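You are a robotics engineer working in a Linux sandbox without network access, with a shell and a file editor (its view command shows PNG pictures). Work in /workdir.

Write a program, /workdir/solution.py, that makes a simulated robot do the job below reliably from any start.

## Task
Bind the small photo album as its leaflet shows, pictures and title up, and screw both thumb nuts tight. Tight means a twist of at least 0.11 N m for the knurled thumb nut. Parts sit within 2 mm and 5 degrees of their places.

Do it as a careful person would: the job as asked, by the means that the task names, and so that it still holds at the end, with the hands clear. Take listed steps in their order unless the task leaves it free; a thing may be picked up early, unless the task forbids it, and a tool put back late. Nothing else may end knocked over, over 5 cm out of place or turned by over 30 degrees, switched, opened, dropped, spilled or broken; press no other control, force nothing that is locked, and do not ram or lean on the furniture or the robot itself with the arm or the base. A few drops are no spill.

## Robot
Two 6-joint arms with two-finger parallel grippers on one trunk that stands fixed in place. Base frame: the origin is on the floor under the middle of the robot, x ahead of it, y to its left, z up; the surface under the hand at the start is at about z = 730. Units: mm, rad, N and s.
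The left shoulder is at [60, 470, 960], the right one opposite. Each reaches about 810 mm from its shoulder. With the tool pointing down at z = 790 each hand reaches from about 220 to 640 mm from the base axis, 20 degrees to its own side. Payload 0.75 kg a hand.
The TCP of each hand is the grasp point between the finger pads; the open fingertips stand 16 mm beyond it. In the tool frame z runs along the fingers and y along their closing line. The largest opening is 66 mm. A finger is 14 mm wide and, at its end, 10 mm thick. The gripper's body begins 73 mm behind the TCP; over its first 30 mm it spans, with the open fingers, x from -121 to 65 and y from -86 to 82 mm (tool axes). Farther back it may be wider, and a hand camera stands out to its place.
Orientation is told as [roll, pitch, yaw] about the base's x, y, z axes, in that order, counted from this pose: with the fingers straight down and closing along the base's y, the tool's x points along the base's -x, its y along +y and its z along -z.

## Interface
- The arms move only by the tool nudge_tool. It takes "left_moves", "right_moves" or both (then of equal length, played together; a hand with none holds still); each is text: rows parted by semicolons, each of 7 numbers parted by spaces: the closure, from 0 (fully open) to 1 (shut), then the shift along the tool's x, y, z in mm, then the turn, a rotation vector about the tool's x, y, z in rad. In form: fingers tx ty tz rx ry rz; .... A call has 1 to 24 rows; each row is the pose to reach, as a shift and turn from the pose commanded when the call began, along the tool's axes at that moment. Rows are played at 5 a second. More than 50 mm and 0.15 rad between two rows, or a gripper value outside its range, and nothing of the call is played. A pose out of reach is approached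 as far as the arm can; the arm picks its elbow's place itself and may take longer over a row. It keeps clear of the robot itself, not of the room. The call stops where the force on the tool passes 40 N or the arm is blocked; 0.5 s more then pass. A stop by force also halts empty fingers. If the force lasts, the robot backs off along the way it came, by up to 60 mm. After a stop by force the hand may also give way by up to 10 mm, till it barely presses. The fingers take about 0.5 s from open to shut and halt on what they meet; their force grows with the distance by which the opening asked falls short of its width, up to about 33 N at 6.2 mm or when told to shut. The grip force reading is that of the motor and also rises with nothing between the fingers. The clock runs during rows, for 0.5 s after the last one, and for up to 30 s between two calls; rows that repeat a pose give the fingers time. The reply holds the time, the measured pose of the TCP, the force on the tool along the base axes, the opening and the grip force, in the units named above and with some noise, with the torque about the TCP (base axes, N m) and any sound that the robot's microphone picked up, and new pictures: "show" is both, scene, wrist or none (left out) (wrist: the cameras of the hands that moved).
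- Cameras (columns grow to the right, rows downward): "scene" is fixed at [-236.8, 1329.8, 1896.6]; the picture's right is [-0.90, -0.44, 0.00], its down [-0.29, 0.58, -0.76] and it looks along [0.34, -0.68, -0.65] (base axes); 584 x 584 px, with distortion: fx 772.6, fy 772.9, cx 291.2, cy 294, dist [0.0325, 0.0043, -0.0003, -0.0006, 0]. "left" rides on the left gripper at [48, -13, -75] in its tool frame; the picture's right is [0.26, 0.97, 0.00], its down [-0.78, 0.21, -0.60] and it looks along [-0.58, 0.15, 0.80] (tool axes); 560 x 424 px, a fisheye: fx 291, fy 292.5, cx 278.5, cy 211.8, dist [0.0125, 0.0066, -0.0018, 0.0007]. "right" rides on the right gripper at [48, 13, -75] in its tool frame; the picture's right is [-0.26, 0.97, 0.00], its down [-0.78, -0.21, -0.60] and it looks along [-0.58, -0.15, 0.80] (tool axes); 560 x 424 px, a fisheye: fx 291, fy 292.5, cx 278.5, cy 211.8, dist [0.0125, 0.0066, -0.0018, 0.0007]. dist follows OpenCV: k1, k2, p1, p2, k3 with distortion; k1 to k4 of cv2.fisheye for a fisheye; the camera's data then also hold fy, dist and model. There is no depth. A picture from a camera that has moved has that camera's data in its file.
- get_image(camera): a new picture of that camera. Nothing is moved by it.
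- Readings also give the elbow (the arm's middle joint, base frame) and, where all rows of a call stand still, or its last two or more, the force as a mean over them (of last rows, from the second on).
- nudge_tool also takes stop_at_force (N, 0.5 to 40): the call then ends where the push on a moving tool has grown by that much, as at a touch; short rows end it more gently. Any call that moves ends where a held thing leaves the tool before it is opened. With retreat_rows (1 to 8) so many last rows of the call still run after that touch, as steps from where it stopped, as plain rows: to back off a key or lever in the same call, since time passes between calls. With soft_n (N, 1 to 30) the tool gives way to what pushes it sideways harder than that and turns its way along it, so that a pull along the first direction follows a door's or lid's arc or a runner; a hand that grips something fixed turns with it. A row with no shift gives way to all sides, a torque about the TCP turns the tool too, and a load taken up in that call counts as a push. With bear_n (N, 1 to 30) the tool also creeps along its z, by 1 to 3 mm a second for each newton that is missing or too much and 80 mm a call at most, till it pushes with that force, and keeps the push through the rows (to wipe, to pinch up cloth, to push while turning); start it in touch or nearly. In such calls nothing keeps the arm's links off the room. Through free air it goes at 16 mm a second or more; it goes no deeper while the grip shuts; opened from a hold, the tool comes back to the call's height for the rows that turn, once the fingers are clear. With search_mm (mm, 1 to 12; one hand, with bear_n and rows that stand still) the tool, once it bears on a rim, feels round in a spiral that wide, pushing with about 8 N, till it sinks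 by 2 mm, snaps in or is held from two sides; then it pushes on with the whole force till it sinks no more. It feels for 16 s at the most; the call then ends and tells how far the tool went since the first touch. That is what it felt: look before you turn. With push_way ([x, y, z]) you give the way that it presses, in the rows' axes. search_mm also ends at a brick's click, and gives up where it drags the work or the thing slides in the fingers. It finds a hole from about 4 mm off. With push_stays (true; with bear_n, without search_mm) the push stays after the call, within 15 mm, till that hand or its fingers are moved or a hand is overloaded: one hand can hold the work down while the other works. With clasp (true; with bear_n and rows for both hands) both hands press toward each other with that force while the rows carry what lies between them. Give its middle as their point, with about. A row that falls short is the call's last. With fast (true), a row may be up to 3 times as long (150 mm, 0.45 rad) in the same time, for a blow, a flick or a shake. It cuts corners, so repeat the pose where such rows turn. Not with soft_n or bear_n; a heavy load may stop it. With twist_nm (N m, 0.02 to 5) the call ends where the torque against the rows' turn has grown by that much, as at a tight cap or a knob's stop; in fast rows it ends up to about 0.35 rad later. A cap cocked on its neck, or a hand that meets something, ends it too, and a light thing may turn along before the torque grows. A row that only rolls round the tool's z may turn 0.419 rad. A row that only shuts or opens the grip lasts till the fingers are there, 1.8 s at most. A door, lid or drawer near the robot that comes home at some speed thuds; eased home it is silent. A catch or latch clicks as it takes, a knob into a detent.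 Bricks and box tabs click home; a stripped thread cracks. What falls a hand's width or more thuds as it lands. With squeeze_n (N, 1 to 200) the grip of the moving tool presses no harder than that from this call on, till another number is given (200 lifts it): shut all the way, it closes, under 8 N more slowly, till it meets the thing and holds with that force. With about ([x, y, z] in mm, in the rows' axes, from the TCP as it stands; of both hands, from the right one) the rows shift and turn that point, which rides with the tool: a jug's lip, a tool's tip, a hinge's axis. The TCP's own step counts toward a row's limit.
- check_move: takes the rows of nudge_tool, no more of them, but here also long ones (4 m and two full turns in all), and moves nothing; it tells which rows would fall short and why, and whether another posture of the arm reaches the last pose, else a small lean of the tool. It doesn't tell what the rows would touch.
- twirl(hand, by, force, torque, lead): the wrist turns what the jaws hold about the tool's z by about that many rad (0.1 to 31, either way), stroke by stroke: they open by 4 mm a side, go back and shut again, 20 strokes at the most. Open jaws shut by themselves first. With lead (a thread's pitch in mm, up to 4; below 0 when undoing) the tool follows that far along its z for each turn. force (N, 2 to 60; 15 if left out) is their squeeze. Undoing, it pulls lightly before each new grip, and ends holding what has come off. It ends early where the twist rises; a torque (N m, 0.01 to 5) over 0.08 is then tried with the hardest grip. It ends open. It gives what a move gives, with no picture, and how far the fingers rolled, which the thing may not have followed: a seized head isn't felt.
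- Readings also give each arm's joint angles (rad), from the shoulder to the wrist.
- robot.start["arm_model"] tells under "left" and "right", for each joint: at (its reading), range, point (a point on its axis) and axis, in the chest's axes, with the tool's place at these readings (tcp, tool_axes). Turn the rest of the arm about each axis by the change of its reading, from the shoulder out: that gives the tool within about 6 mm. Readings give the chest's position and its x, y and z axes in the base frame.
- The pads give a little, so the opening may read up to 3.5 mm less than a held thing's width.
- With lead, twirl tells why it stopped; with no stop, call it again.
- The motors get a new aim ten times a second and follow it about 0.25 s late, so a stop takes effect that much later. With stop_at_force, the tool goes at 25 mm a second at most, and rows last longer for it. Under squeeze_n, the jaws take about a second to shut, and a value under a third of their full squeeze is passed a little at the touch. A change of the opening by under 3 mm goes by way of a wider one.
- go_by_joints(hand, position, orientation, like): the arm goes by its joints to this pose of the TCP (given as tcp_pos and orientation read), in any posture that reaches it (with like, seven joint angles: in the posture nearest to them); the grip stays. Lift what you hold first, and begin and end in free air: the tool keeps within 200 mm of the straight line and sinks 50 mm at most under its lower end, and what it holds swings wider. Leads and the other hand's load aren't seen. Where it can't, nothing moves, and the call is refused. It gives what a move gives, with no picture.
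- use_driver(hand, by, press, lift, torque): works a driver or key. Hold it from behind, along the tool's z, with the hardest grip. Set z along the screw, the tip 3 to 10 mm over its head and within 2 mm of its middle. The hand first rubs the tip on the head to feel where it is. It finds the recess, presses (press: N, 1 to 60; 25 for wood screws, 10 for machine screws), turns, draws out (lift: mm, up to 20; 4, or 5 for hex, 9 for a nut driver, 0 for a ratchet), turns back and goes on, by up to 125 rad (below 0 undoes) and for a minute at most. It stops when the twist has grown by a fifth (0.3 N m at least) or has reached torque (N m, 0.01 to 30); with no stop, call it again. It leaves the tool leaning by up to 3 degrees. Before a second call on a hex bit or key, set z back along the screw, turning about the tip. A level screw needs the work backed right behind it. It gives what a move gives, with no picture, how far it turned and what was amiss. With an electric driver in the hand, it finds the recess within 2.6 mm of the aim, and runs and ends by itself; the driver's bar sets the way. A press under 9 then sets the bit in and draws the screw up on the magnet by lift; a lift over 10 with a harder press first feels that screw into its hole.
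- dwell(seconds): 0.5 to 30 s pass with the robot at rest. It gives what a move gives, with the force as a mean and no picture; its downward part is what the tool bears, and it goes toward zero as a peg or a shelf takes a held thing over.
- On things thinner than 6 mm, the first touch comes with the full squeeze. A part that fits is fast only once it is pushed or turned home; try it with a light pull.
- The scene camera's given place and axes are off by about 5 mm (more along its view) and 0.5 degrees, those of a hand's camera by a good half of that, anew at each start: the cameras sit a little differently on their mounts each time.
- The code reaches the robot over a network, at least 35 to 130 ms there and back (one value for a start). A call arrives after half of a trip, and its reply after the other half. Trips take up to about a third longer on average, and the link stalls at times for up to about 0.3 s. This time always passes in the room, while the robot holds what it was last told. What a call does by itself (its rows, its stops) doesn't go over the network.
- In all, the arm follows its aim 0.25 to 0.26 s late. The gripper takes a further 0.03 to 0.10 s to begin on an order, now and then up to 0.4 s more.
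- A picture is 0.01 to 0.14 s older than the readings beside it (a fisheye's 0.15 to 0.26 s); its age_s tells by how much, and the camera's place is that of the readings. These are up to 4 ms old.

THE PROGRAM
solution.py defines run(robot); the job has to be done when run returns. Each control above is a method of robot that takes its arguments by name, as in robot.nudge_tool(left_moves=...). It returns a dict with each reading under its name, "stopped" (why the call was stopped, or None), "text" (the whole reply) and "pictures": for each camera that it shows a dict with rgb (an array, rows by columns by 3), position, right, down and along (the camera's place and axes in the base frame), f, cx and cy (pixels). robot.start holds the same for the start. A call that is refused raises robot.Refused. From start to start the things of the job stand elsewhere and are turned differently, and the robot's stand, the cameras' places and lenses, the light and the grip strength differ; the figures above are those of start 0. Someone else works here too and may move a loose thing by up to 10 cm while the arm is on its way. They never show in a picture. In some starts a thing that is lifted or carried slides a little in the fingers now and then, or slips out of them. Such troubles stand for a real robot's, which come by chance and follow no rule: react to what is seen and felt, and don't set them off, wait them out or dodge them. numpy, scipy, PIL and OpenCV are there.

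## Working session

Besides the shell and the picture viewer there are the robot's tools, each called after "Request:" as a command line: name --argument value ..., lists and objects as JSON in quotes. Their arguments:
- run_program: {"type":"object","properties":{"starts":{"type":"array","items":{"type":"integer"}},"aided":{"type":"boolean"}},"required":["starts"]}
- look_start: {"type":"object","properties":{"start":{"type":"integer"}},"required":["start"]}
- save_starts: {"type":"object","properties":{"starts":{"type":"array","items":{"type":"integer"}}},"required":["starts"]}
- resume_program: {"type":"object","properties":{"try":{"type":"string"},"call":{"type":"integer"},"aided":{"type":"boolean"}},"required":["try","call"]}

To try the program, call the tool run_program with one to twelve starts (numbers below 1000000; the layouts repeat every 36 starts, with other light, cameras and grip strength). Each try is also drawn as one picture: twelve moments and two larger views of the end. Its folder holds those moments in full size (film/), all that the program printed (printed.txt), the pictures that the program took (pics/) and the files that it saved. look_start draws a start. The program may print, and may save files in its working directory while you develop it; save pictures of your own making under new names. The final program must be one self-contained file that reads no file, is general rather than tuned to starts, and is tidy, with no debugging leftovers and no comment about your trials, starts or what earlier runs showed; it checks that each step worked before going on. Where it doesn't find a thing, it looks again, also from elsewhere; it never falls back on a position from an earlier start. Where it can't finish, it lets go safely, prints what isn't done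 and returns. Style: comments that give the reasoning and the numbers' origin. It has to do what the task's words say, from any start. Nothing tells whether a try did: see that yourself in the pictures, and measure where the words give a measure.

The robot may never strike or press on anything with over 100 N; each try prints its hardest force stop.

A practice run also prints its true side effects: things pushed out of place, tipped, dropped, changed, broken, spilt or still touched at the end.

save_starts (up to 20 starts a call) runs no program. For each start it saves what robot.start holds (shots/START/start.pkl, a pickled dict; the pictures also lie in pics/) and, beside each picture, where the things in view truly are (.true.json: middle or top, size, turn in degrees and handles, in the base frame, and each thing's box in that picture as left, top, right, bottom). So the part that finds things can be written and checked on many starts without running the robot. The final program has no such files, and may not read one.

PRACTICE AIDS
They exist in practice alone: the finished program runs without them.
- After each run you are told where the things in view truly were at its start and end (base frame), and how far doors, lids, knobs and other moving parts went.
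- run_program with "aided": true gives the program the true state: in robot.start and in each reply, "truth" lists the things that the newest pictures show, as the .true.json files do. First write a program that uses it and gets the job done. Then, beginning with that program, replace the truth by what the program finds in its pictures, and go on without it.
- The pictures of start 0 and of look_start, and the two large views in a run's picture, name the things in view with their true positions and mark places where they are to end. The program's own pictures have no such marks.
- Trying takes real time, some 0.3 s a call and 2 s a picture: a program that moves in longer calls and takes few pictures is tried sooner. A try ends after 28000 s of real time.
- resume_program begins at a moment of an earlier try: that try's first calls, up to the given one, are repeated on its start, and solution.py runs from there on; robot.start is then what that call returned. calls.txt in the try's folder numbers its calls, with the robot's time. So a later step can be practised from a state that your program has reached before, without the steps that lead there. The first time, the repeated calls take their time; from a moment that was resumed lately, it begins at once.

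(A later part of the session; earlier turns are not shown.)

```bash
cd /workdir && cat src/e_fitting.py src/f_calibration.py
```

```text
# ------------------------------------------------------------------ fitting a shape to pictures

class Edges:
    """The places in one picture where a shape's edges may be, near where a pose puts them."""

    def __init__(self, view, shape, place, covariance):
        self.view = view
        eye = carry(inverse(place), view.pose[:3, 3])
        points = shape.points.copy()
        sight = eye - points
        facing = (sight * shape.outward).sum(1) / np.maximum(sight[:, 2], 1)
        # A wall that faces the camera ends at its foot. On a page it is much darker than the top,
        # which makes two close edges, and the raised photos hide the far edges beside them.
        points[:, 2] -= shape.walls * (facing > 0)
        usable = sight[:, 2] > 10
        if shape.is_page:
            hidden = (facing < -0.6) & (points[:, 1] < 10)
            usable &= (shape.looks != OUTLINE) | ((facing < 0.15) & ~hidden)
        to_camera = inverse(view.pose) @ place
        pixels, beside, beyond = (view.lens(carry(to_camera, points + way))
                                  for way in (0, 0.1 * shape.along, 0.1 * shape.outward))
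        normals = (beside - pixels)[:, ::-1] * (1, -1)
        normals *= (np.sign(((beyond - pixels) * normals).sum(1))
                    / (np.linalg.norm(normals, axis=1) + 1e-9))[:, None]
        usable &= sample(view.clear, pixels[None])[0] > 0
        self.index = np.flatnonzero(usable)
        self.points, self.normals = points[usable], normals[usable]
        self.reach = 2.0
        self.found, self.strength = np.zeros((2, len(self.points), 3))
        if usable.any():
            slopes = self.predict(place)[1]
            sigma = np.sqrt(((slopes @ covariance) * slopes).sum(1))
            self.search(shape, pixels[usable], shape.looks[usable], np.minimum(2 + 2.2 * sigma, 30))

    def search(self, shape, pixels, looks, reaches):
        """Keeps the three best edges on the line across each point."""
        self.reach = np.percentile(reaches, 80)
        offsets = np.arange(-np.ceil(reaches.max()) - 3, np.ceil(reaches.max()) + 3.1, 0.5)
        lines = pixels[:, None] + offsets[:, None] * self.normals[:, None]
        aside = 1.2 * self.normals[:, None, ::-1] * (1, -1)
        rgb, own = (sum(sample(image, lines + k * aside) for k in (-1, 0, 1)) / 3
                    for image in (self.view.rgb, self.view.colour(shape.colour)))
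        rgb /= self.view.level

        def at(values, shift):
            return values[:, 6 + shift:len(offsets) - 6 + shift]

        white, light = rgb.min(2), rgb.mean(2)
        signal = np.choose(looks.astype(int)[:, None], [
            np.linalg.norm(at(rgb, 1) - at(rgb, -1), axis=2),
            2 * (at(white, 1) - at(white, -1)),
            2 * at(light, 0) - at(light, 3) - at(light, -3)])
        inside = np.maximum(at(own, -3), at(own, -5))
        gate = np.choose(looks.astype(int)[:, None], [
            inside * (1 - np.minimum(at(own, 4), at(own, 6))),
            np.clip((at(white, 3) - 0.9) / 0.3, 0, 1) * np.clip(3 * inside, 0.3, 1),
            np.minimum(at(own, 6), at(own, -6)) / 2 + 0.5])
        clear = sample(self.view.clear, lines) > 0
        score = np.clip(signal / 0.12, 0, 1) * gate * at(clear, 2) * at(clear, -2)
        score *= np.abs(at(offsets[None], 0)) <= reaches[:, None]
        score = score[:, 1:-1] * ((signal[:, 1:-1] >= signal[:, :-2])
                                  & (signal[:, 1:-1] > signal[:, 2:]))
        best = np.argsort(-score, axis=1)[:, :3]
        self.strength = np.take_along_axis(score, best, 1)
        self.found = ((pixels * self.normals).sum(1)[:, None] + offsets[6]
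                      + 0.5 * peak_places(signal, best + 1))

    def predict(self, place):
        """Where a pose puts each edge across its line, and how that changes with the pose."""
        to_camera = inverse(self.view.pose) @ place
        steps = np.vstack([np.zeros(3), np.eye(3) * 0.01])[:, None]
        across = (self.view.lens(carry(to_camera, self.points + steps)) * self.normals).sum(2)
        slopes = (across[1:] - across[0]).T / 0.01
        return across[0], np.hstack([slopes, np.cross(self.points, slopes)])

    def match(self, place, scale):
        """For each point the likeliest edge's distance and its weight, and the slopes."""
        across, slopes = self.predict(place)
        misses = self.found - across[:, None]
        weights = self.strength / (1 + (misses / scale) ** 2) ** 2
        rows, best = np.arange(len(across)), weights.argmax(1)
        return misses[rows, best], weights[rows, best], slopes


class Fit:
    """The pose that best lays a shape's edges on those of some pictures, given a first guess.

    `support` counts the edge points that were found and `share` is their part of those in view.
    Steps and covariances are along the part's own axes.
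    """

    def __init__(self, shape, views, guess, covariance, rounds=3):
        self.shape, self.pose = shape, guess
        prior, doubt = np.linalg.inv(covariance), covariance
        for done in range(1, rounds + 1):
            self.edges = [Edges(view, shape, self.pose, doubt) for view in views]
            # Far edges count at first; then the scale narrows to a pixel.
            for scale in np.geomspace(max(e.reach for e in self.edges) * 0.8, 1.2, 6):
                self.information, pull = np.zeros((6, 6)), np.zeros(6)
                for edges in self.edges:
                    misses, weights, slopes = edges.match(self.pose, scale)
                    weights = weights / max(scale / 2, 1) ** 2
                    self.information += slopes.T @ (slopes * weights[:, None])
                    pull += slopes.T @ (weights * misses)
                self.covariance = np.linalg.inv(self.information + prior)
                self.pose = stepped(self.pose, self.covariance
                                    @ (pull - prior @ step_between(guess, self.pose)))
            doubt = 2 * self.covariance + covariance * 0.1 ** done
        self.weights = [edges.match(self.pose, 1.8)[1] for edges in self.edges]
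        self.support = sum(weights.sum() for weights in self.weights)
        self.share = self.support / max(1, sum(map(len, self.weights)))

    def share_of(self, chosen):
        """The share that was found of some of the shape's points, and how many were in view."""
        weights = np.concatenate([w[chosen[e.index]] for w, e in zip(self.weights, self.edges)])
        return weights.sum() / max(1, len(weights)), len(weights)


class Plan:
    """A picture redrawn as seen from straight above, on a level plane, 2 mm to a cell."""

    CELL = 2.0

    def __init__(self, view, height, middle=None, reach=None):
        eye = view.pose[:3, 3]
        reach = 1.7 * (eye[2] - height) if reach is None else reach    # 60 degrees off the plumb
        self.view, self.height, self.middle = view, height, eye[:2] if middle is None else middle
        span = np.arange(-reach, reach, self.CELL)
        self.spots = grid(span + self.middle[0], span + self.middle[1], height)
        self.pixels = view.pixels(self.spots)
        self.seen = np.float32(sample(view.clear, self.pixels) > 0)

    def colour(self, name):
        return sample(self.view.colour(name), self.pixels) * self.seen

    def bars(self, colour, width, most):
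        """Poses of the likeliest bars of this colour and width and of the leaves' length.

        Bare table counts against a bar; what is hidden or covered by other parts counts neither
        way, and the same colour beside or beyond it counts against it.
        """
        own = self.colour(colour)
        rows, columns = np.nonzero(cv2.blur(own, (5, 5)) > 0.7)
        if len(rows) < 40:
            return []
        layers = cv2.blur(np.dstack([own - self.colour("bare"), own]), (2, 2), anchor=(0, 0))
        solid = np.column_stack([columns, rows])
        along, across = 5.0, 2.0 if width < 30 else 3.0      # mm to a cell of the turned plan
        size = (round(LENGTH / along) | 1, round(width / across) - 1 | 1)
        area = along * across * size[0] * size[1] / (LENGTH * width)
        peaks = []
        for yaw in np.radians(np.arange(0, 180, 4)):
            axes = turn((0, 0, yaw))[:2, :2] * (along, across) / self.CELL
            cells = solid @ np.linalg.inv(axes).T
            low, high = cells.min(0) - (26, 8), cells.max(0) + (26, 8)
            warp = np.column_stack([axes, axes @ low])
            turned = cv2.warpAffine(layers, warp, tuple(np.int32(high - low).tolist()),
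                                    flags=cv2.INTER_LINEAR | cv2.WARP_INVERSE_MAP)
            fill, near, far = (cv2.boxFilter(turned[..., k], -1, (size[0] + 2 * a, size[1] + 2 * b),
                                             normalize=False, borderType=cv2.BORDER_CONSTANT)
                               for k, a, b in ((0, 0, 0), (1, 1, 1), (1, 3, 4)))
            score = (fill - 1.2 * (far - near)) * area / (size[0] * size[1])
            for y, x in np.argwhere((score > 0.22) & (score >= cv2.dilate(score, np.ones((5, 15))))):
                spot = self.spots[0, 0, :2] + (warp @ (x, y, 1) + 0.5) * self.CELL
                peaks.append((score[y, x], flat_pose(*spot, self.height, yaw)))
        chosen = []
        for _, place in sorted(peaks, key=lambda peak: -peak[0]):
            if len(chosen) < most and not any(overlap(place, other, width) > 0.6 for other in chosen):
                chosen.append(place)
        return chosen


def overlap(place, other, width):
    """The share of a bar's middle line that runs within another bar, seen from above."""
    line = carry(place, np.linspace(-LENGTH / 2, LENGTH / 2, 18)[:, None] * (1, 0, 0))
    line = (line - other[:3, 3]) @ turn((0, 0, yaw_of(other)))
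    return np.mean((abs(line[:, 0]) < LENGTH / 2 + 30) & (abs(line[:, 1]) < 0.6 * width))


HALF_TURN = pose(rotation=(0, 0, np.pi))


def first_doubt(view, place):
    """How far a part may be from a guess made on a level plane: mostly along the line of sight."""
    sight = carry(inverse(place), view.pose[:3, 3])
    sight = np.r_[sight / sight[2], 0, 0, 0]
    return spread(4, 2, 1, 0.12, 0.1, 0.03) + np.outer(sight, sight) * 9 ** 2


def find_in_view(shape, plan):
    """The fits of a leaf or spacer that one picture bears out, the best first."""
    if shape.is_page:
        # The photos break up a page's colour, so it is found by the plain strip with the holes.
        bars = [bar @ flip @ pose((0, -18.5, 0)) for bar in plan.bars(shape.colour, 21, 2)
                for flip in (np.eye(4), HALF_TURN)]
    else:
        bars = plan.bars(shape.colour, shape.width, 6 if shape is SPACER_STRIP else 3)
        bars += [bar @ HALF_TURN for bar in bars if shape is FRONT_COVER]
    guesses = [raised(bar, -shape.thickness) for bar in bars]
    fits = [Fit(shape, [plan.view], guess, first_doubt(plan.view, guess)) for guess in guesses]
    return sorted(filter(believable, fits), key=lambda fit: -fit.support)


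def believable(fit):
    """Whether enough of a shape's edges were found, and those that tell it from look-alikes."""
    shape = fit.shape
    if fit.support < (12 if shape is NUT else 25) or fit.share < 0.35:
        return False
    if shape.is_page or shape is FRONT_COVER:
        share, count = fit.share_of(shape.looks != OUTLINE)
        return share > 0.3 and count >= 10
    return True
# --------------------------------------------------------------------------------- calibration

# What the error model leaves unexplained between one posture and another.
POSTURE_DOUBT = spread(0.3, 0.3, 0.3, 0.002, 0.002, 0.002)


class Sighting:
    """A resting part's pose relative to the camera in one picture."""

    def __init__(self, key, fit):
        view = fit.edges[0].view
        self.key, self.kinematics, self.joints = key, view.kinematics, view.joints
        self.relative = inverse(view.pose) @ fit.pose
        self.information = fit.information @ np.linalg.inv(np.eye(6)
                                                           + POSTURE_DOUBT @ fit.information)

    def place(self, errors=None):
        return self.kinematics.camera_pose(self.joints, errors) @ self.relative


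def calibrate(priors, sightings):
    """Sets the arms' errors so that all sightings of each part agree; returns the parts' poses.

    `priors` gives each arm's kinematics its expected errors and their information matrix.
    The back cover lies level in its jig, which ties the result to the table.
    """
    places = {}
    for sighting in sorted(sightings, key=lambda s: np.trace(s.information[:3, :3])):
        places[sighting.key] = sighting.place()
    count = len(ERROR_USUAL)
    slots = {arm: count * i + np.arange(count) for i, arm in enumerate(priors)}
    slots.update({key: count * len(priors) + 6 * i + np.arange(6) for i, key in enumerate(places)})
    for tolerance in (100, 40, 15, 8, 4, 3, 3):
        size = count * len(priors) + 6 * len(places)
        normal, pull = np.eye(size) * 1e-4, np.zeros(size)

        def add(columns, slopes, miss, information):
            normal[np.ix_(columns, columns)] += slopes.T @ information @ slopes
            pull[columns] -= slopes.T @ information @ miss

        for arm, (expected, information) in priors.items():
            add(slots[arm], np.eye(count), arm.errors - expected, information)
        if BACK_COVER in places:
            jig = places[BACK_COVER]
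            slopes = np.zeros((3, 6))
            slopes[0, 2], slopes[1, 4], slopes[2, 3] = 1, -1, 1
            add(slots[BACK_COVER], slopes, np.array([jig[2, 3] - JIG_TOP, jig[2, 0], jig[2, 1]]),
                np.linalg.inv(spread(1.0, 0.002, 0.002)))
        nudged = {}
        for sighting in sightings:
            arm, joints = sighting.kinematics, sighting.joints
            if id(joints) not in nudged:
                nudged[id(joints)] = [arm.camera_pose(joints, arm.errors + nudge)
                                      for nudge in np.diag(ERROR_SIGMA) * 1e-3]
            seen = sighting.place()
            changes = inverse(seen) @ np.array(nudged[id(joints)]) @ sighting.relative
            slopes = np.hstack([changes[:, :3, 3], changes[:, [2, 0, 1], [1, 2, 0]]]).T
            miss = step_between(places[sighting.key], seen)
            sighting.misfit = np.sqrt(max(0, miss @ sighting.information @ miss))
            add(np.r_[slots[arm], slots[sighting.key]],
                np.hstack([slopes / (ERROR_SIGMA * 1e-3), -np.eye(6)]), miss,
                sighting.information / (1 + (sighting.misfit / tolerance) ** 2) ** 2)
        step = np.linalg.solve(normal, pull)
        for arm in priors:
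            arm.errors = arm.errors + step[slots[arm]]
        places = {key: stepped(place, step[slots[key]]) for key, place in places.items()}
    return places
```

```bash
cd /workdir && cat src/g_arm.py src/y_dbg.py
```

```text
# ------------------------------------------------------------------------------------ the arms

TRAVEL_HEIGHT = 860.0       # of the TCP: what it holds clears the posts by more than 60 mm
# While a joint turns backward or forward, its aim leads it by about this much (rad), against its
# friction and the arm's weight. These are first values; each arm learns its own as it moves.
LEADS = np.array([[-2, -30, -12, -2, -5, -2], [2, 3, 3, 2, 4, 2]]) / 1000


class Setback(Exception):
    """A step didn't work out as planned; the job looks afresh and tries again."""


def tool_pose(x, y, z, yaw, tilt=0.0):
    """Fingers down, the camera toward the yaw; a tilt lowers the camera's side."""
    return flat_pose(x, y, z, yaw + np.pi) @ pose(rotation=FINGERS_DOWN @ turn((0, -tilt, 0)))


class Arm:
    """Moves one hand to true poses, allowing for the arm's errors, its sag and its friction."""

    def __init__(self, robot, side):
        self.robot, self.side = robot, side
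        self.kinematics = Kinematics(robot.start, side)
        self.read(robot.start)
        self.aim, self.leads = self.joints, LEADS.copy()
        self.closure, self.cast = 0.0, None

    def read(self, reply):
        # The tool's pose is read more finely than the joints are, so they are taken from it.
        rotation = Rotation.from_euler("xyz", reply[self.side + "_orientation"]).as_matrix()
        reading = pose(reply[self.side + "_tcp_pos"], rotation @ FINGERS_DOWN)
        joints = np.array(reply[self.side + "_joint angles"])[JOINTS]
        finer = self.kinematics.joints_for_reading(reading, joints)
        self.joints = joints if finer is None else finer
        self.opening = reply[self.side + "_gripper_width"]

    @property
    def tool(self):
        return self.kinematics.true_pose(self.joints)

    def reaches(self, *places):
        return all(self.kinematics.joints_for(place) is not None for place in places)

    def joints_for(self, place):
        joints = self.kinematics.joints_for(place)
        if joints is None:
            raise Setback(f"the {self.side} hand can't reach {place[:3, 3].round()}")
        return joints

    def play(self, aims, **options):
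        """Commands one row for each of the joints' aims. Rows count from the last command."""
        while len(aims):
            start = self.kinematics.read_pose(self.aim)
            steps = (step_between(start, self.kinematics.read_pose(aim)) for aim in aims[:24])
            steps = list(itertools.takewhile(lambda step: np.linalg.norm(step[3:]) < 2.6, steps))
            rows = ";".join(" ".join(f"{number:.5f}" for number in (self.closure, *step))
                            for step in steps)
            reply = self.robot.nudge_tool(**{self.side + "_moves": rows}, **options)
            self.aim, aims = aims[len(steps) - 1], aims[len(steps):]
            self.read(reply)
            record(self, 'play', reply)  # dbg
            if reply["stopped"]:
                self.aim = self.joints + self.leads.mean(0)
                raise Setback(f"the {self.side} hand was stopped: {reply['stopped']}")
        return reply

    def take_aim(self):
        """Commands the arm to where it stands, so that its last command is known again."""
        reading = self.kinematics.read_pose(self.joints)
        orientation = Rotation.from_matrix(reading[:3, :3] @ FINGERS_DOWN).as_euler("xyz")
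        self.aim = self.joints
        self.read(self.robot.go_by_joints(
            hand=self.side, position=reading[:3, 3].tolist(), orientation=orientation.tolist(),
            like=np.insert(self.joints, 2, 0).tolist()))

    def follow(self, path, learn=True):
        """Takes the joints along a path. Their aims first take up the friction, then lead them."""
        before, wanted = self.joints, path[-1] - self.joints
        way, lead = (wanted > 0).astype(int), self.aim - before
        needed = self.leads[way, range(6)]
        if learn:       # a joint that is still stuck under the usual lead needs more
            needed = np.where((lead - needed) * wanted > 0, lead, needed)
        needed = np.where(abs(wanted) > 0.001, needed, self.aim - path[-1])
        self.play([joints + lead + (needed - lead) * min(1.0, (row + 1) / 2)
                   for row, joints in enumerate([before, *path])])
        if learn:
            gain = 0.7 * ((self.joints - before) * np.sign(wanted) > 0.004)
            self.leads[way, range(6)] += gain * (self.aim - self.joints - self.leads[way, range(6)])
        record(self, 'follow', dict(before=before, goal=path[-1], learn=learn))  # dbg

    def relax(self):
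        """Stops pressing: each joint's aim goes to where its friction alone holds it."""
        self.play([self.joints + self.leads.mean(0)] * 2)

    def trim(self, place, points, tolerance):
        """Brings points that ride with the tool over the spots where a pose would put them.

        The big joints stick and slip by more than a millimetre, so the wrist does it alone.
        Returns how far the worst point still is off.
        """
        for left in range(5, -1, -1):
            tool, jacobian = self.kinematics.jacobian(self.joints)
            misses = (carry(place, points) - carry(self.tool, points))[:, :2]
            worst = np.linalg.norm(misses, axis=1).max()
            if worst < tolerance or worst > 5 or not left:
                say('      trim', 5 - left, 'worst %.2f' % worst)  # dbg
                return worst
            slopes = np.vstack([(jacobian[:3, 3:].T + np.cross(jacobian[3:, 3:].T, lever)).T[:2]
                                for lever in np.asarray(points) @ tool[:3, :3].T])
            step = np.linalg.solve(slopes.T @ slopes + 400 * np.eye(3), slopes.T @ misses.ravel())
            self.follow([self.joints + np.r_[0, 0, 0, step] * share for share in self.eased(3)])

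    @staticmethod
    def eased(rows):
        """Shares of a way that set off and arrive gently, at most 1.6 / rows apart."""
        rows = max(3, int(np.ceil(rows)))
        return (1 - np.cos(np.arange(1, rows + 1) * np.pi / rows)) / 2

    def glide(self, place, pace=20.0, learn=True):
        """Goes straight to a pose nearby, at about `pace` mm a row."""
        start = self.tool
        step = step_between(start, place)
        rows = max(np.linalg.norm(step[:3]) / pace, np.linalg.norm(step[3:]) / 0.07)
        path, last = [], self.joints
        for share in self.eased(rows):
            last = self.kinematics.joints_for_reading(stepped(start, step * share), last)
            if last is None:
                raise Setback(f"the {self.side} hand can't reach {place[:3, 3].round()}")
            path.append(last - self.kinematics.slack(last, self.kinematics.errors))
        self.follow(path, learn)

    def swing(self, goal):
        """Turns all joints evenly, which keeps a hand that points down at about its height."""
        way = [self.kinematics.read_pose(joints) for joints in np.linspace(self.joints, goal, 9)]
        steps = np.array([step_between(*pair) for pair in itertools.pairwise(way)])
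        rows = 8 * np.linalg.norm(steps.reshape(-1, 2, 3) / [[27], [0.082]], axis=2).max()
        self.follow([self.joints + (goal - self.joints) * share for share in self.eased(rows)])

    def rise(self, height=TRAVEL_HEIGHT):
        missing = height - self.tool[2, 3]
        if missing > 10:
            self.glide(raised(self.tool, missing))

    def travel(self, place):
        """Goes to a pose by way of the travelling height."""
        above = raised(place, max(0.0, TRAVEL_HEIGHT - place[2, 3]))
        goal = self.joints_for(above)
        self.rise()
        self.swing(goal)
        if above[2, 3] > place[2, 3]:
            self.glide(place)

    def park(self):
        """Draws the hand back to its own side, clear of the work and of the other arm."""
        side = np.sign(self.kinematics.shoulder[1])
        self.travel(tool_pose(330, side * 500, 980, np.pi))

    def grip(self, opening, **options):
        self.closure = np.clip(1 - opening / FULL_OPENING, 0, 1)
        self.play([self.aim] * 3, **options)

    def look(self):
        """A picture, taken after the arm has had time to come to rest."""
        picture = self.play([self.aim] * 2, show="wrist")["pictures"][self.side]
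        view = View(self.kinematics, picture, self.joints, self.opening)
        if self.cast is not None:
            view.balance(self.cast)
        record(self, 'look', view)  # dbg
        return view
import pickle, time, sys, os, types, io
LOG = []
LIVE = [None]


def say(*a):
    if LIVE[0] is None or LIVE[0].__dict__.get('offline'):
        print(*a)
    else:
        with open('say.txt', 'a') as f:
            print('[%d %.0fs]' % (LIVE[0].n, time.process_time()), *a, file=f)


def record(arm, what, data):
    if what == 'look':
        data.number = LIVE[0].n
    elif what == 'follow':
        LOG.append(dict(n=LIVE[0].n, h=arm.side, aim=arm.aim, q=arm.joints, **data))


class Tap:
    """Logs the replies (without pictures' pixels) so that a try can be replayed offline."""
    def __init__(self, robot, n=0):
        self.robot, self.n, self.start, self.Refused = robot, n, robot.start, robot.Refused
        LIVE[0] = self
        np.set_printoptions(precision=2, suppress=True, linewidth=200)
        self.keep('start', {}, robot.start)

    def keep(self, name, args, reply):
        slim = dict(reply, pictures={k: {a: b for a, b in p.items() if a != 'rgb'} for k, p in (reply.get('pictures') or {}).items()})
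        with open('calls.pkl', 'ab') as f:
            pickle.dump((self.n, name, args, slim), f)

    def __getattr__(self, name):
        def call(**args):
            reply = getattr(self.robot, name)(**args)
            self.n += 1
            self.keep(name, args, reply)
            if reply.get('stopped') or name != 'nudge_tool':
                say(name, reply['text'].split('\n')[0][:400], reply.get('stopped'))
            return reply
        return call


def named():
    return {k: v for k, v in [(s.name, s) for s in globals().values() if isinstance(s, Shape)] + [(s.name, s) for s in PAGES]
            + [(k, v) for k, v in globals().items() if isinstance(v, type) and v.__module__ == Shape.__module__]}


def freeze(obj, path):
    names = {id(v): k for k, v in named().items()}

    class P(pickle.Pickler):
        def persistent_id(self, o):
            if o is LIVE[0]:
                return 'robot'
            if isinstance(o, np.ndarray) and o.shape[:2] == (424, 560):
                return 'picture'
            return names.get(id(o))
    with open(path, 'wb') as f:
        P(f).dump(obj)


def thaw(path):
    names = dict(named(), robot=LIVE[0], picture=None)

    class U(pickle.Unpickler):
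        def persistent_load(self, k):
            return names[k]
    with open(path, 'rb') as f:
        return U(f).load()
```

```bash
cd /workdir && cat exp/x1.py exp/x2.py exp/x4.py exp/x5.py
```

```text
def name2shape(n):
    for sh in PAGES:
        if n.startswith(sh.colour): return sh
    return {'album front cover':FRONT_COVER,'album back cover':BACK_COVER,'album spacer':SPACER_STRIP,'knurled thumb nut':NUT}.get(n)
def run(robot):
    robot=Tap(robot);T=[t for t in robot.start['truth'] if name2shape(t['name'])]
    TT={name2shape(t['name']):t for t in T};jx,jy=TT[BACK_COVER]['centre'][:2]
    A={h:Arm(robot,h) for h in('left','right')};S=[];P={}
    A['right'].park()
    for h,a in A.items():
        sg=1 if h=='left' else -1
        L=[(jx,jy+200,930,np.pi,0),(jx+120,jy+150,930,np.pi,0),(jx+150,jy+80,930,np.pi/2,.2),(jx+90,jy+200,920,0.5,0),(jx,jy+20,880,np.pi/2,0),(jx,jy+40,860,np.pi/2,.3),(jx+30,jy+10,880,-np.pi/2,-.2),(jx+50,jy,900,np.pi,0)] if sg>0 else \
          [(jx+100,jy-200,930,np.pi,0),(jx+150,jy-200,930,-np.pi/2,0),(jx+150,jy-120,930,-np.pi/2,.3),(jx+60,jy-130,920,-0.5,0),(jx,jy-40,880,-np.pi/2,.2),(jx,jy-30,860,-np.pi/2,.4),(jx,jy-30,880,np.pi/2,-.3),(jx+50,jy-120,900,np.pi,0)]
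        V=[]
        for l in L:
            if a.reaches(tool_pose(*l)): a.travel(tool_pose(*l));V.append(a.look())
            else: say('no reach',l)
        a.park();k=a.kinematics
        k.errors[10:],MI=calibrate_mount(V)
        I=np.diag(ERROR_SIGMA**-2.);I[10:,10:]=np.linalg.inv(np.linalg.inv(MI)+spread(.3,.3,.3,.001,.001,.001));P[k]=(k.errors.copy(),I)
        for v in V: v.refresh()
        a.cast=colour_cast(V)
        for v in V:
            v.balance(a.cast);Pl=Plan(v,747)
            for sh in PAGES+[FRONT_COVER,BACK_COVER]:
                for f in find_in_view(sh,Pl):
                    if np.linalg.norm(f.pose[:2,3]-TT[sh]['centre'][:2])<45:
                        if sh is BACK_COVER and f.pose[1,0]>0: f=Fit(sh,[v],f.pose@HALF_TURN,first_doubt(v,f.pose@HALF_TURN))
                        if np.cos(yaw_of(f.pose)-np.radians(TT[sh]['yaw']))>.9: S.append(Sighting(sh,f));break
    pl=calibrate(P,S)
    say(len(S),'misfit',np.percentile([x.misfit for x in S],[50,80,95]),[(sh.name,p[:3,3]) for sh,p in pl.items()])
    freeze((A,pl,T,P,S),'state.pkl');pickle.dump(LOG,open('moves.pkl','wb'))
    print(robot.n)
def grasp_pose(flip,offset,tilt,depth):
    return tool_pose(flip*offset,0,-depth+7*abs(np.sin(tilt)),0 if flip>0 else np.pi,tilt)@pose((0,0,-16))
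def show(p): return np.r_[p[:3,3],np.degrees(turn_of(p[:3,:3]@turn((0,0,-yaw_of(p))))[:2]),np.degrees(yaw_of(p))]
def sb(a,b):
    s=step_between(a,b);return np.r_[s[:3],np.degrees(s[3:])]
def refit(sh,views,p,cov=spread(3,3,3,.05,.05,.04)):
    f=Fit(sh,views,p,cov);say('  fit',sh.name,show(f.pose),'n%d %.2f'%(f.support,f.share),'sd',np.sqrt(np.diag(f.covariance))*[1,1,1,57,57,57]);return f.pose
def pick(a,sh,p,G,cov=spread(3,3,3,.05,.05,.04)):
    a.grip(min(66,sh.width+16))
    a.travel(raised(p@G,90));v0=a.look();p=refit(sh,[v0],p,cov)
    a.glide(raised(p@G,35));v=a.look();p=refit(sh,[v0,v],p)
    for h in(14,0):
        a.glide(raised(p@G,h),8,learn=h>0);say('  at',h,sb(raised(p@G,h),a.tool))
    a.grip(0);say('  closed',a.opening,sb(p@G,a.tool));v=a.look();p=refit(sh,[v],p);say('  in hand',sb(inverse(G),inverse(a.tool)@p))
    H=inverse(a.tool)@p
    a.glide(raised(a.tool,40),8);v=a.look();p=refit(sh,[v],a.tool@H);say('  lifted, slid',sb(H,inverse(a.tool)@p),a.opening)
    return inverse(a.tool)@p
def put(a,sh,H,jig,z):
    seat=jig@pose((0,HOLE_Y-sh.hole_y,0));seat=flat_pose(*seat[:2,3],JIG_TOP,yaw_of(seat))
    if sh is SPACER_STRIP and a.flip: seat=seat@HALF_TURN
    at=lambda h:raised(seat,h)@inverse(H)
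    a.travel(at(POST_TOP+40));v=a.look();p=refit(sh,[v],a.tool@H);say('  carried, slid',sb(H,inverse(a.tool)@p),a.opening);H=inverse(a.tool)@p
    for h in(24,12,3):
        a.glide(at(POST_TOP+h),5);say('  over',h,sb(raised(seat,POST_TOP+h),a.tool@H))
    a.look()
    a.glide(at(POST_TOP-8),3,learn=False);say('  in',sb(raised(seat,POST_TOP-8),a.tool@H));v=a.look();p=refit(sh,[v],a.tool@H);say('  slid',sb(H,inverse(a.tool)@p),a.opening)
    a.glide(at(z+(7 if sh is SPACER_STRIP else 1)),4,learn=False);say('  down',sb(raised(seat,z),a.tool@H));v=a.look();p=refit(sh,[v],a.tool@H);say('  slid',sb(H,inverse(a.tool)@p),a.opening)
    a.grip(min(66,sh.width+9));a.look();a.glide(raised(a.tool,45),8);a.grip(66);v=a.look();p=refit(sh,[v],raised(seat,z));say('  PLACED',sb(raised(seat,z),p))
def run(robot):
    robot=Tap(robot,38);A,pl,T,P,S=thaw('/workdir/runs/009_start0/state.pkl');a=A['left'];jig=pl[BACK_COVER]
    off=np.array([-4,4,0])
    def tp(x,y):
        t=min((t for t in T if 'spacer' in t['name']),key=lambda t:np.hypot(t['centre'][0]-x,t['centre'][1]-y));return flat_pose(*(t['centre']+off-(0,0,1.5)),np.radians(t['yaw']))
    big=spread(5,5,4,.05,.05,.04)
    try:
        put(a,PAGES[0],pick(a,PAGES[0],pl[PAGES[0]],grasp_pose(1,20,0,3)),jig,4)
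        a.flip=False
        put(a,SPACER_STRIP,pick(a,SPACER_STRIP,tp(386,404),grasp_pose(-1,20,0,3),big),jig,6)
        put(a,PAGES[2],pick(a,PAGES[2],pl[PAGES[2]],grasp_pose(1,15,0.3,3)),jig,9)
        put(a,SPACER_STRIP,pick(a,SPACER_STRIP,tp(382,458),grasp_pose(1,25,0,3),big),jig,11)
        put(a,FRONT_COVER,pick(a,FRONT_COVER,pl[FRONT_COVER],grasp_pose(-1,15,0.1,3)),jig,14)
    except Setback as e: say('SETBACK',e)
    freeze((A,pl,T,P,S),'state.pkl');pickle.dump(LOG,open('moves.pkl','wb'))
    print(robot.n)
def grasp_pose(flip,offset,tilt,depth):
    return tool_pose(flip*offset,0,-depth+7*abs(np.sin(tilt)),0 if flip>0 else np.pi,tilt)@pose((0,0,-16))
def show(p): return np.r_[p[:3,3],np.degrees(turn_of(p[:3,:3]@turn((0,0,-yaw_of(p))))[:2]),np.degrees(yaw_of(p))]
def sb(a,b):
    s=step_between(a,b);return np.r_[s[:3],np.degrees(s[3:])]
def refit(sh,views,p,cov=spread(3,3,3,.05,.05,.04)):
    f=Fit(sh,views,p,cov);say('  fit',sh.name,show(f.pose),'n%d %.2f'%(f.support,f.share),'sd',np.sqrt(np.diag(f.covariance))*[1,1,1,57,57,57]);return f.pose
def pick(a,sh,p,G,cov=spread(3,3,3,.05,.05,.04)):
    a.grip(min(66,sh.width+16))
    a.travel(raised(p@G,90));v0=a.look();p=refit(sh,[v0],p,cov)
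    a.glide(raised(p@G,35));v=a.look();p=refit(sh,[v0,v],p)
    for h in(14,0):
        a.glide(raised(p@G,h),8,learn=h>0);say('  at',h,sb(raised(p@G,h),a.tool))
    a.grip(0);say('  closed',a.opening,sb(p@G,a.tool));v=a.look();p=refit(sh,[v],p);say('  in hand',sb(inverse(G),inverse(a.tool)@p))
    H=inverse(a.tool)@p
    a.glide(raised(a.tool,40),8);v=a.look();p=refit(sh,[v],a.tool@H);say('  lifted, slid',sb(H,inverse(a.tool)@p),a.opening)
    return inverse(a.tool)@p
def put(a,sh,H,jig,z):
    seat=jig@pose((0,HOLE_Y-sh.hole_y,0));seat=flat_pose(*seat[:2,3],JIG_TOP,yaw_of(seat))
    if sh is SPACER_STRIP and a.flip: seat=seat@HALF_TURN
    at=lambda h:raised(seat,h)@inverse(H)
    a.travel(at(POST_TOP+40));v=a.look();p=refit(sh,[v],a.tool@H);say('  carried, slid',sb(H,inverse(a.tool)@p),a.opening);H=inverse(a.tool)@p
    for h in(24,12,3):
        a.glide(at(POST_TOP+h),5);say('  over',h,sb(raised(seat,POST_TOP+h),a.tool@H))
    a.look()
    a.glide(at(POST_TOP-8),3,learn=False);say('  in',sb(raised(seat,POST_TOP-8),a.tool@H));v=a.look();p=refit(sh,[v],a.tool@H);say('  slid',sb(H,inverse(a.tool)@p),a.opening)
    a.glide(at(z+(7 if sh is SPACER_STRIP else 1)),4,learn=False);say('  down',sb(raised(seat,z),a.tool@H));v=a.look();p=refit(sh,[v],a.tool@H);say('  slid',sb(H,inverse(a.tool)@p),a.opening)
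    a.grip(min(66,sh.width+9));a.look();a.glide(raised(a.tool,45),8);a.grip(66);v=a.look();p=refit(sh,[v],raised(seat,z));say('  PLACED',sb(raised(seat,z),p))

def run(robot):
    robot=Tap(robot,38);A,pl,T,P,S=thaw('/workdir/runs/009_start0/state.pkl');a=A['left'];jig=pl[BACK_COVER];jig=flat_pose(*jig[:2,3],JIG_TOP,yaw_of(jig))
    a.rise();a.take_aim();a.leads=LEADS.copy()
    try:
        p=flat_pose(352,34,730,0);G=tool_pose(0,0,3+16,np.pi);a.grip(32)
        a.travel(raised(p@G,90));v0=a.look();p=refit(NUT,[v0],p,spread(4,4,.5,.001,.001,.001))
        a.glide(raised(p@G,35));v=a.look();p=refit(NUT,[v0,v],p,spread(2,2,2,.001,.001,.001))
        for h in(14,7,0):
            a.glide(raised(p@G,h),8,learn=h>0);say('  at',h,sb(raised(p@G,h),a.tool))
        a.trim(p@G,[(0,0,10)],.5);a.look();a.grip(0);say('  closed',a.opening,sb(p@G,a.tool));v=a.look();p=refit(NUT,[v],p,spread(2,2,1,.001,.001,.001));H=inverse(a.tool)@p;say('  in hand',H[:3,3])
        a.glide(raised(a.tool,40),8);v=a.look();p=refit(NUT,[v],a.tool@H,spread(2,2,1,.001,.001,.001));say('  lifted',(inverse(a.tool)@p)[:3,3],a.opening)
        post=flat_pose(*carry(jig,(-60,21.5,36)),-np.pi/2);at=lambda h:raised(post,h)@inverse(H)
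        a.travel(at(50));a.look()
        for h in(24,12,3):
            a.glide(at(h),5);say('  over',h,sb(raised(post,h),a.tool@H))
        a.trim(at(3),[H[:3,3]],.5);a.look();top=a.tool
        def tr(tag):
            r=robot.nudge_tool(left_moves='%f 0 0 0 0 0 0;%f 0 0 0 0 0 0'%(a.closure,a.closure),show='wrist');a.read(r)
            say(tag,sb(post,a.tool@H),'lead',(a.aim-a.joints)*1e3,'M',r['left_ft_torque'],a.opening,[(t['name'][-5:],t['centre'],t['yaw'],t['tilt']) for t in r['truth'] if ('nut' in t['name'] and t['centre'][2]>750) or 'back c' in t['name']])
        for h in(-2,-5,-7):
            a.glide(raised(top,h-3),2,learn=False);say('  in',h,sb(post,a.tool@H),(a.aim-a.joints)*1e3)
        tr('set');a.aim0=a.aim.copy()
        a.relax();tr('neutral');a.grip(28);tr('open')
        def roll(to,pace=.3,**k):
            n=int(abs(to-a.aim[5])/pace)+1
            return a.play([np.r_[a.aim[:5],x] for x in np.linspace(a.aim[5],to,n+1)[1:]],**k)
        a.glide(raised(a.tool,25));roll(2.85);tr('above');yaw=yaw_of(a.tool)
        c=lambda h:tool_pose(*post[:2,3],post[2,3]-5+3+16+h,yaw)
        for h in(14,7,0): a.glide(c(h),4);say('  centre',sb(c(h),a.tool))
        a.trim(c(0),[(0,0,10)],.4);a.relax()
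        for i in range(7):
            a.grip(0,squeeze_n=15);a.grip(0);tr('shut')
            if i<2: 
                q=a.joints.copy();a.glide(raised(a.tool,-4),2,learn=False)
            for x in(1,-1,-2.9):
                r=roll(x);say('   ',x,sb(post,a.tool@H)[:3],'lead',(a.aim-a.joints)*1e3,r['left_ft_torque'],r['left_wrist_force'])
            tr('turned')
            if i<2:a.relax()
            a.grip(28);tr('open');roll(2.9)
    except Setback as e: say('SETBACK',e)
    pickle.dump(LOG,open('moves.pkl','wb'))
    print(robot.n)
def grasp_pose(flip,offset,tilt,depth):
    return tool_pose(flip*offset,0,-depth+7*abs(np.sin(tilt)),0 if flip>0 else np.pi,tilt)@pose((0,0,-16))
def show(p): return np.r_[p[:3,3],np.degrees(turn_of(p[:3,:3]@turn((0,0,-yaw_of(p))))[:2]),np.degrees(yaw_of(p))]
def sb(a,b):
    s=step_between(a,b);return np.r_[s[:3],np.degrees(s[3:])]
def refit(sh,views,p,cov=spread(3,3,3,.05,.05,.04)):
    f=Fit(sh,views,p,cov);say('  fit',sh.name,show(f.pose),'n%d %.2f'%(f.support,f.share),'sd',np.sqrt(np.diag(f.covariance))*[1,1,1,57,57,57]);return f.pose
def pick(a,sh,p,G,cov=spread(3,3,3,.05,.05,.04)):
    a.grip(min(66,sh.width+16))
    a.travel(raised(p@G,90));v0=a.look();p=refit(sh,[v0],p,cov)
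    a.glide(raised(p@G,35));v=a.look();p=refit(sh,[v0,v],p)
    for h in(14,0):
        a.glide(raised(p@G,h),8,learn=h>0);say('  at',h,sb(raised(p@G,h),a.tool))
    a.grip(0);say('  closed',a.opening,sb(p@G,a.tool));v=a.look();p=refit(sh,[v],p);say('  in hand',sb(inverse(G),inverse(a.tool)@p))
    H=inverse(a.tool)@p
    a.glide(raised(a.tool,40),8);v=a.look();p=refit(sh,[v],a.tool@H);say('  lifted, slid',sb(H,inverse(a.tool)@p),a.opening)
    return inverse(a.tool)@p
def put(a,sh,H,jig,z):
    seat=jig@pose((0,HOLE_Y-sh.hole_y,0));seat=flat_pose(*seat[:2,3],JIG_TOP,yaw_of(seat))
    if sh is SPACER_STRIP and a.flip: seat=seat@HALF_TURN
    at=lambda h:raised(seat,h)@inverse(H)
    a.travel(at(POST_TOP+40));v=a.look();p=refit(sh,[v],a.tool@H);say('  carried, slid',sb(H,inverse(a.tool)@p),a.opening);H=inverse(a.tool)@p
    for h in(24,12,3):
        a.glide(at(POST_TOP+h),5);say('  over',h,sb(raised(seat,POST_TOP+h),a.tool@H))
    a.look()
    a.glide(at(POST_TOP-8),3,learn=False);say('  in',sb(raised(seat,POST_TOP-8),a.tool@H));v=a.look();p=refit(sh,[v],a.tool@H);say('  slid',sb(H,inverse(a.tool)@p),a.opening)
    a.glide(at(z+(7 if sh is SPACER_STRIP else 1)),4,learn=False);say('  down',sb(raised(seat,z),a.tool@H));v=a.look();p=refit(sh,[v],a.tool@H);say('  slid',sb(H,inverse(a.tool)@p),a.opening)
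    a.grip(min(66,sh.width+9));a.look();a.glide(raised(a.tool,45),8);a.grip(66);v=a.look();p=refit(sh,[v],raised(seat,z));say('  PLACED',sb(raised(seat,z),p))

def run(robot):
    robot=Tap(robot,38);A,pl,T,P,S=thaw('/workdir/runs/009_start0/state.pkl');a=A['left']
    a.rise();a.take_aim();a.leads=LEADS.copy()
    for op,lean,tilt in [(66,0,0),(66,10,0),(66,20,0),(66,30,0),(66,-10,0),(66,-20,0),(66,-30,0),(66,0,15),(66,0,30),(66,0,40),(66,0,50),(66,0,-15),(66,0,-25),(66,0,-33),(20,0,0),(20,20,0),(20,-20,0),(20,40,0)]:
        l,t=np.radians([lean,tilt]);g=tool_pose(510,370,730+16*np.cos(l)*np.cos(t)+op/2*abs(np.sin(l)),np.pi/2 if lean==0 else np.pi*.8,t)@pose(rotation=(l,0,0))
        try:
            if abs(a.opening-op)>3:a.grip(op)
            a.swing(a.joints_for(raised(g,45))) if a.tool[2,3]<830 else a.travel(raised(g,45))
            a.glide(raised(g,18),8);a.glide(raised(g,-5),3,learn=False)
            tl=a.tool;z=lambda x,y:carry(tl,(x,y,16))[2]
            say(op,lean,tilt,'inner tips',np.array([z(0,-op/2),z(0,op/2)])-730,'lag %.1f'%(tl[2,3]-g[2,3]+5),'axes z',tl[2,:3])
            a.glide(raised(a.tool,45),10)
        except Setback as e: say('SETBACK',op,lean,tilt,e)
    pickle.dump(LOG,open('moves.pkl','wb'))
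```

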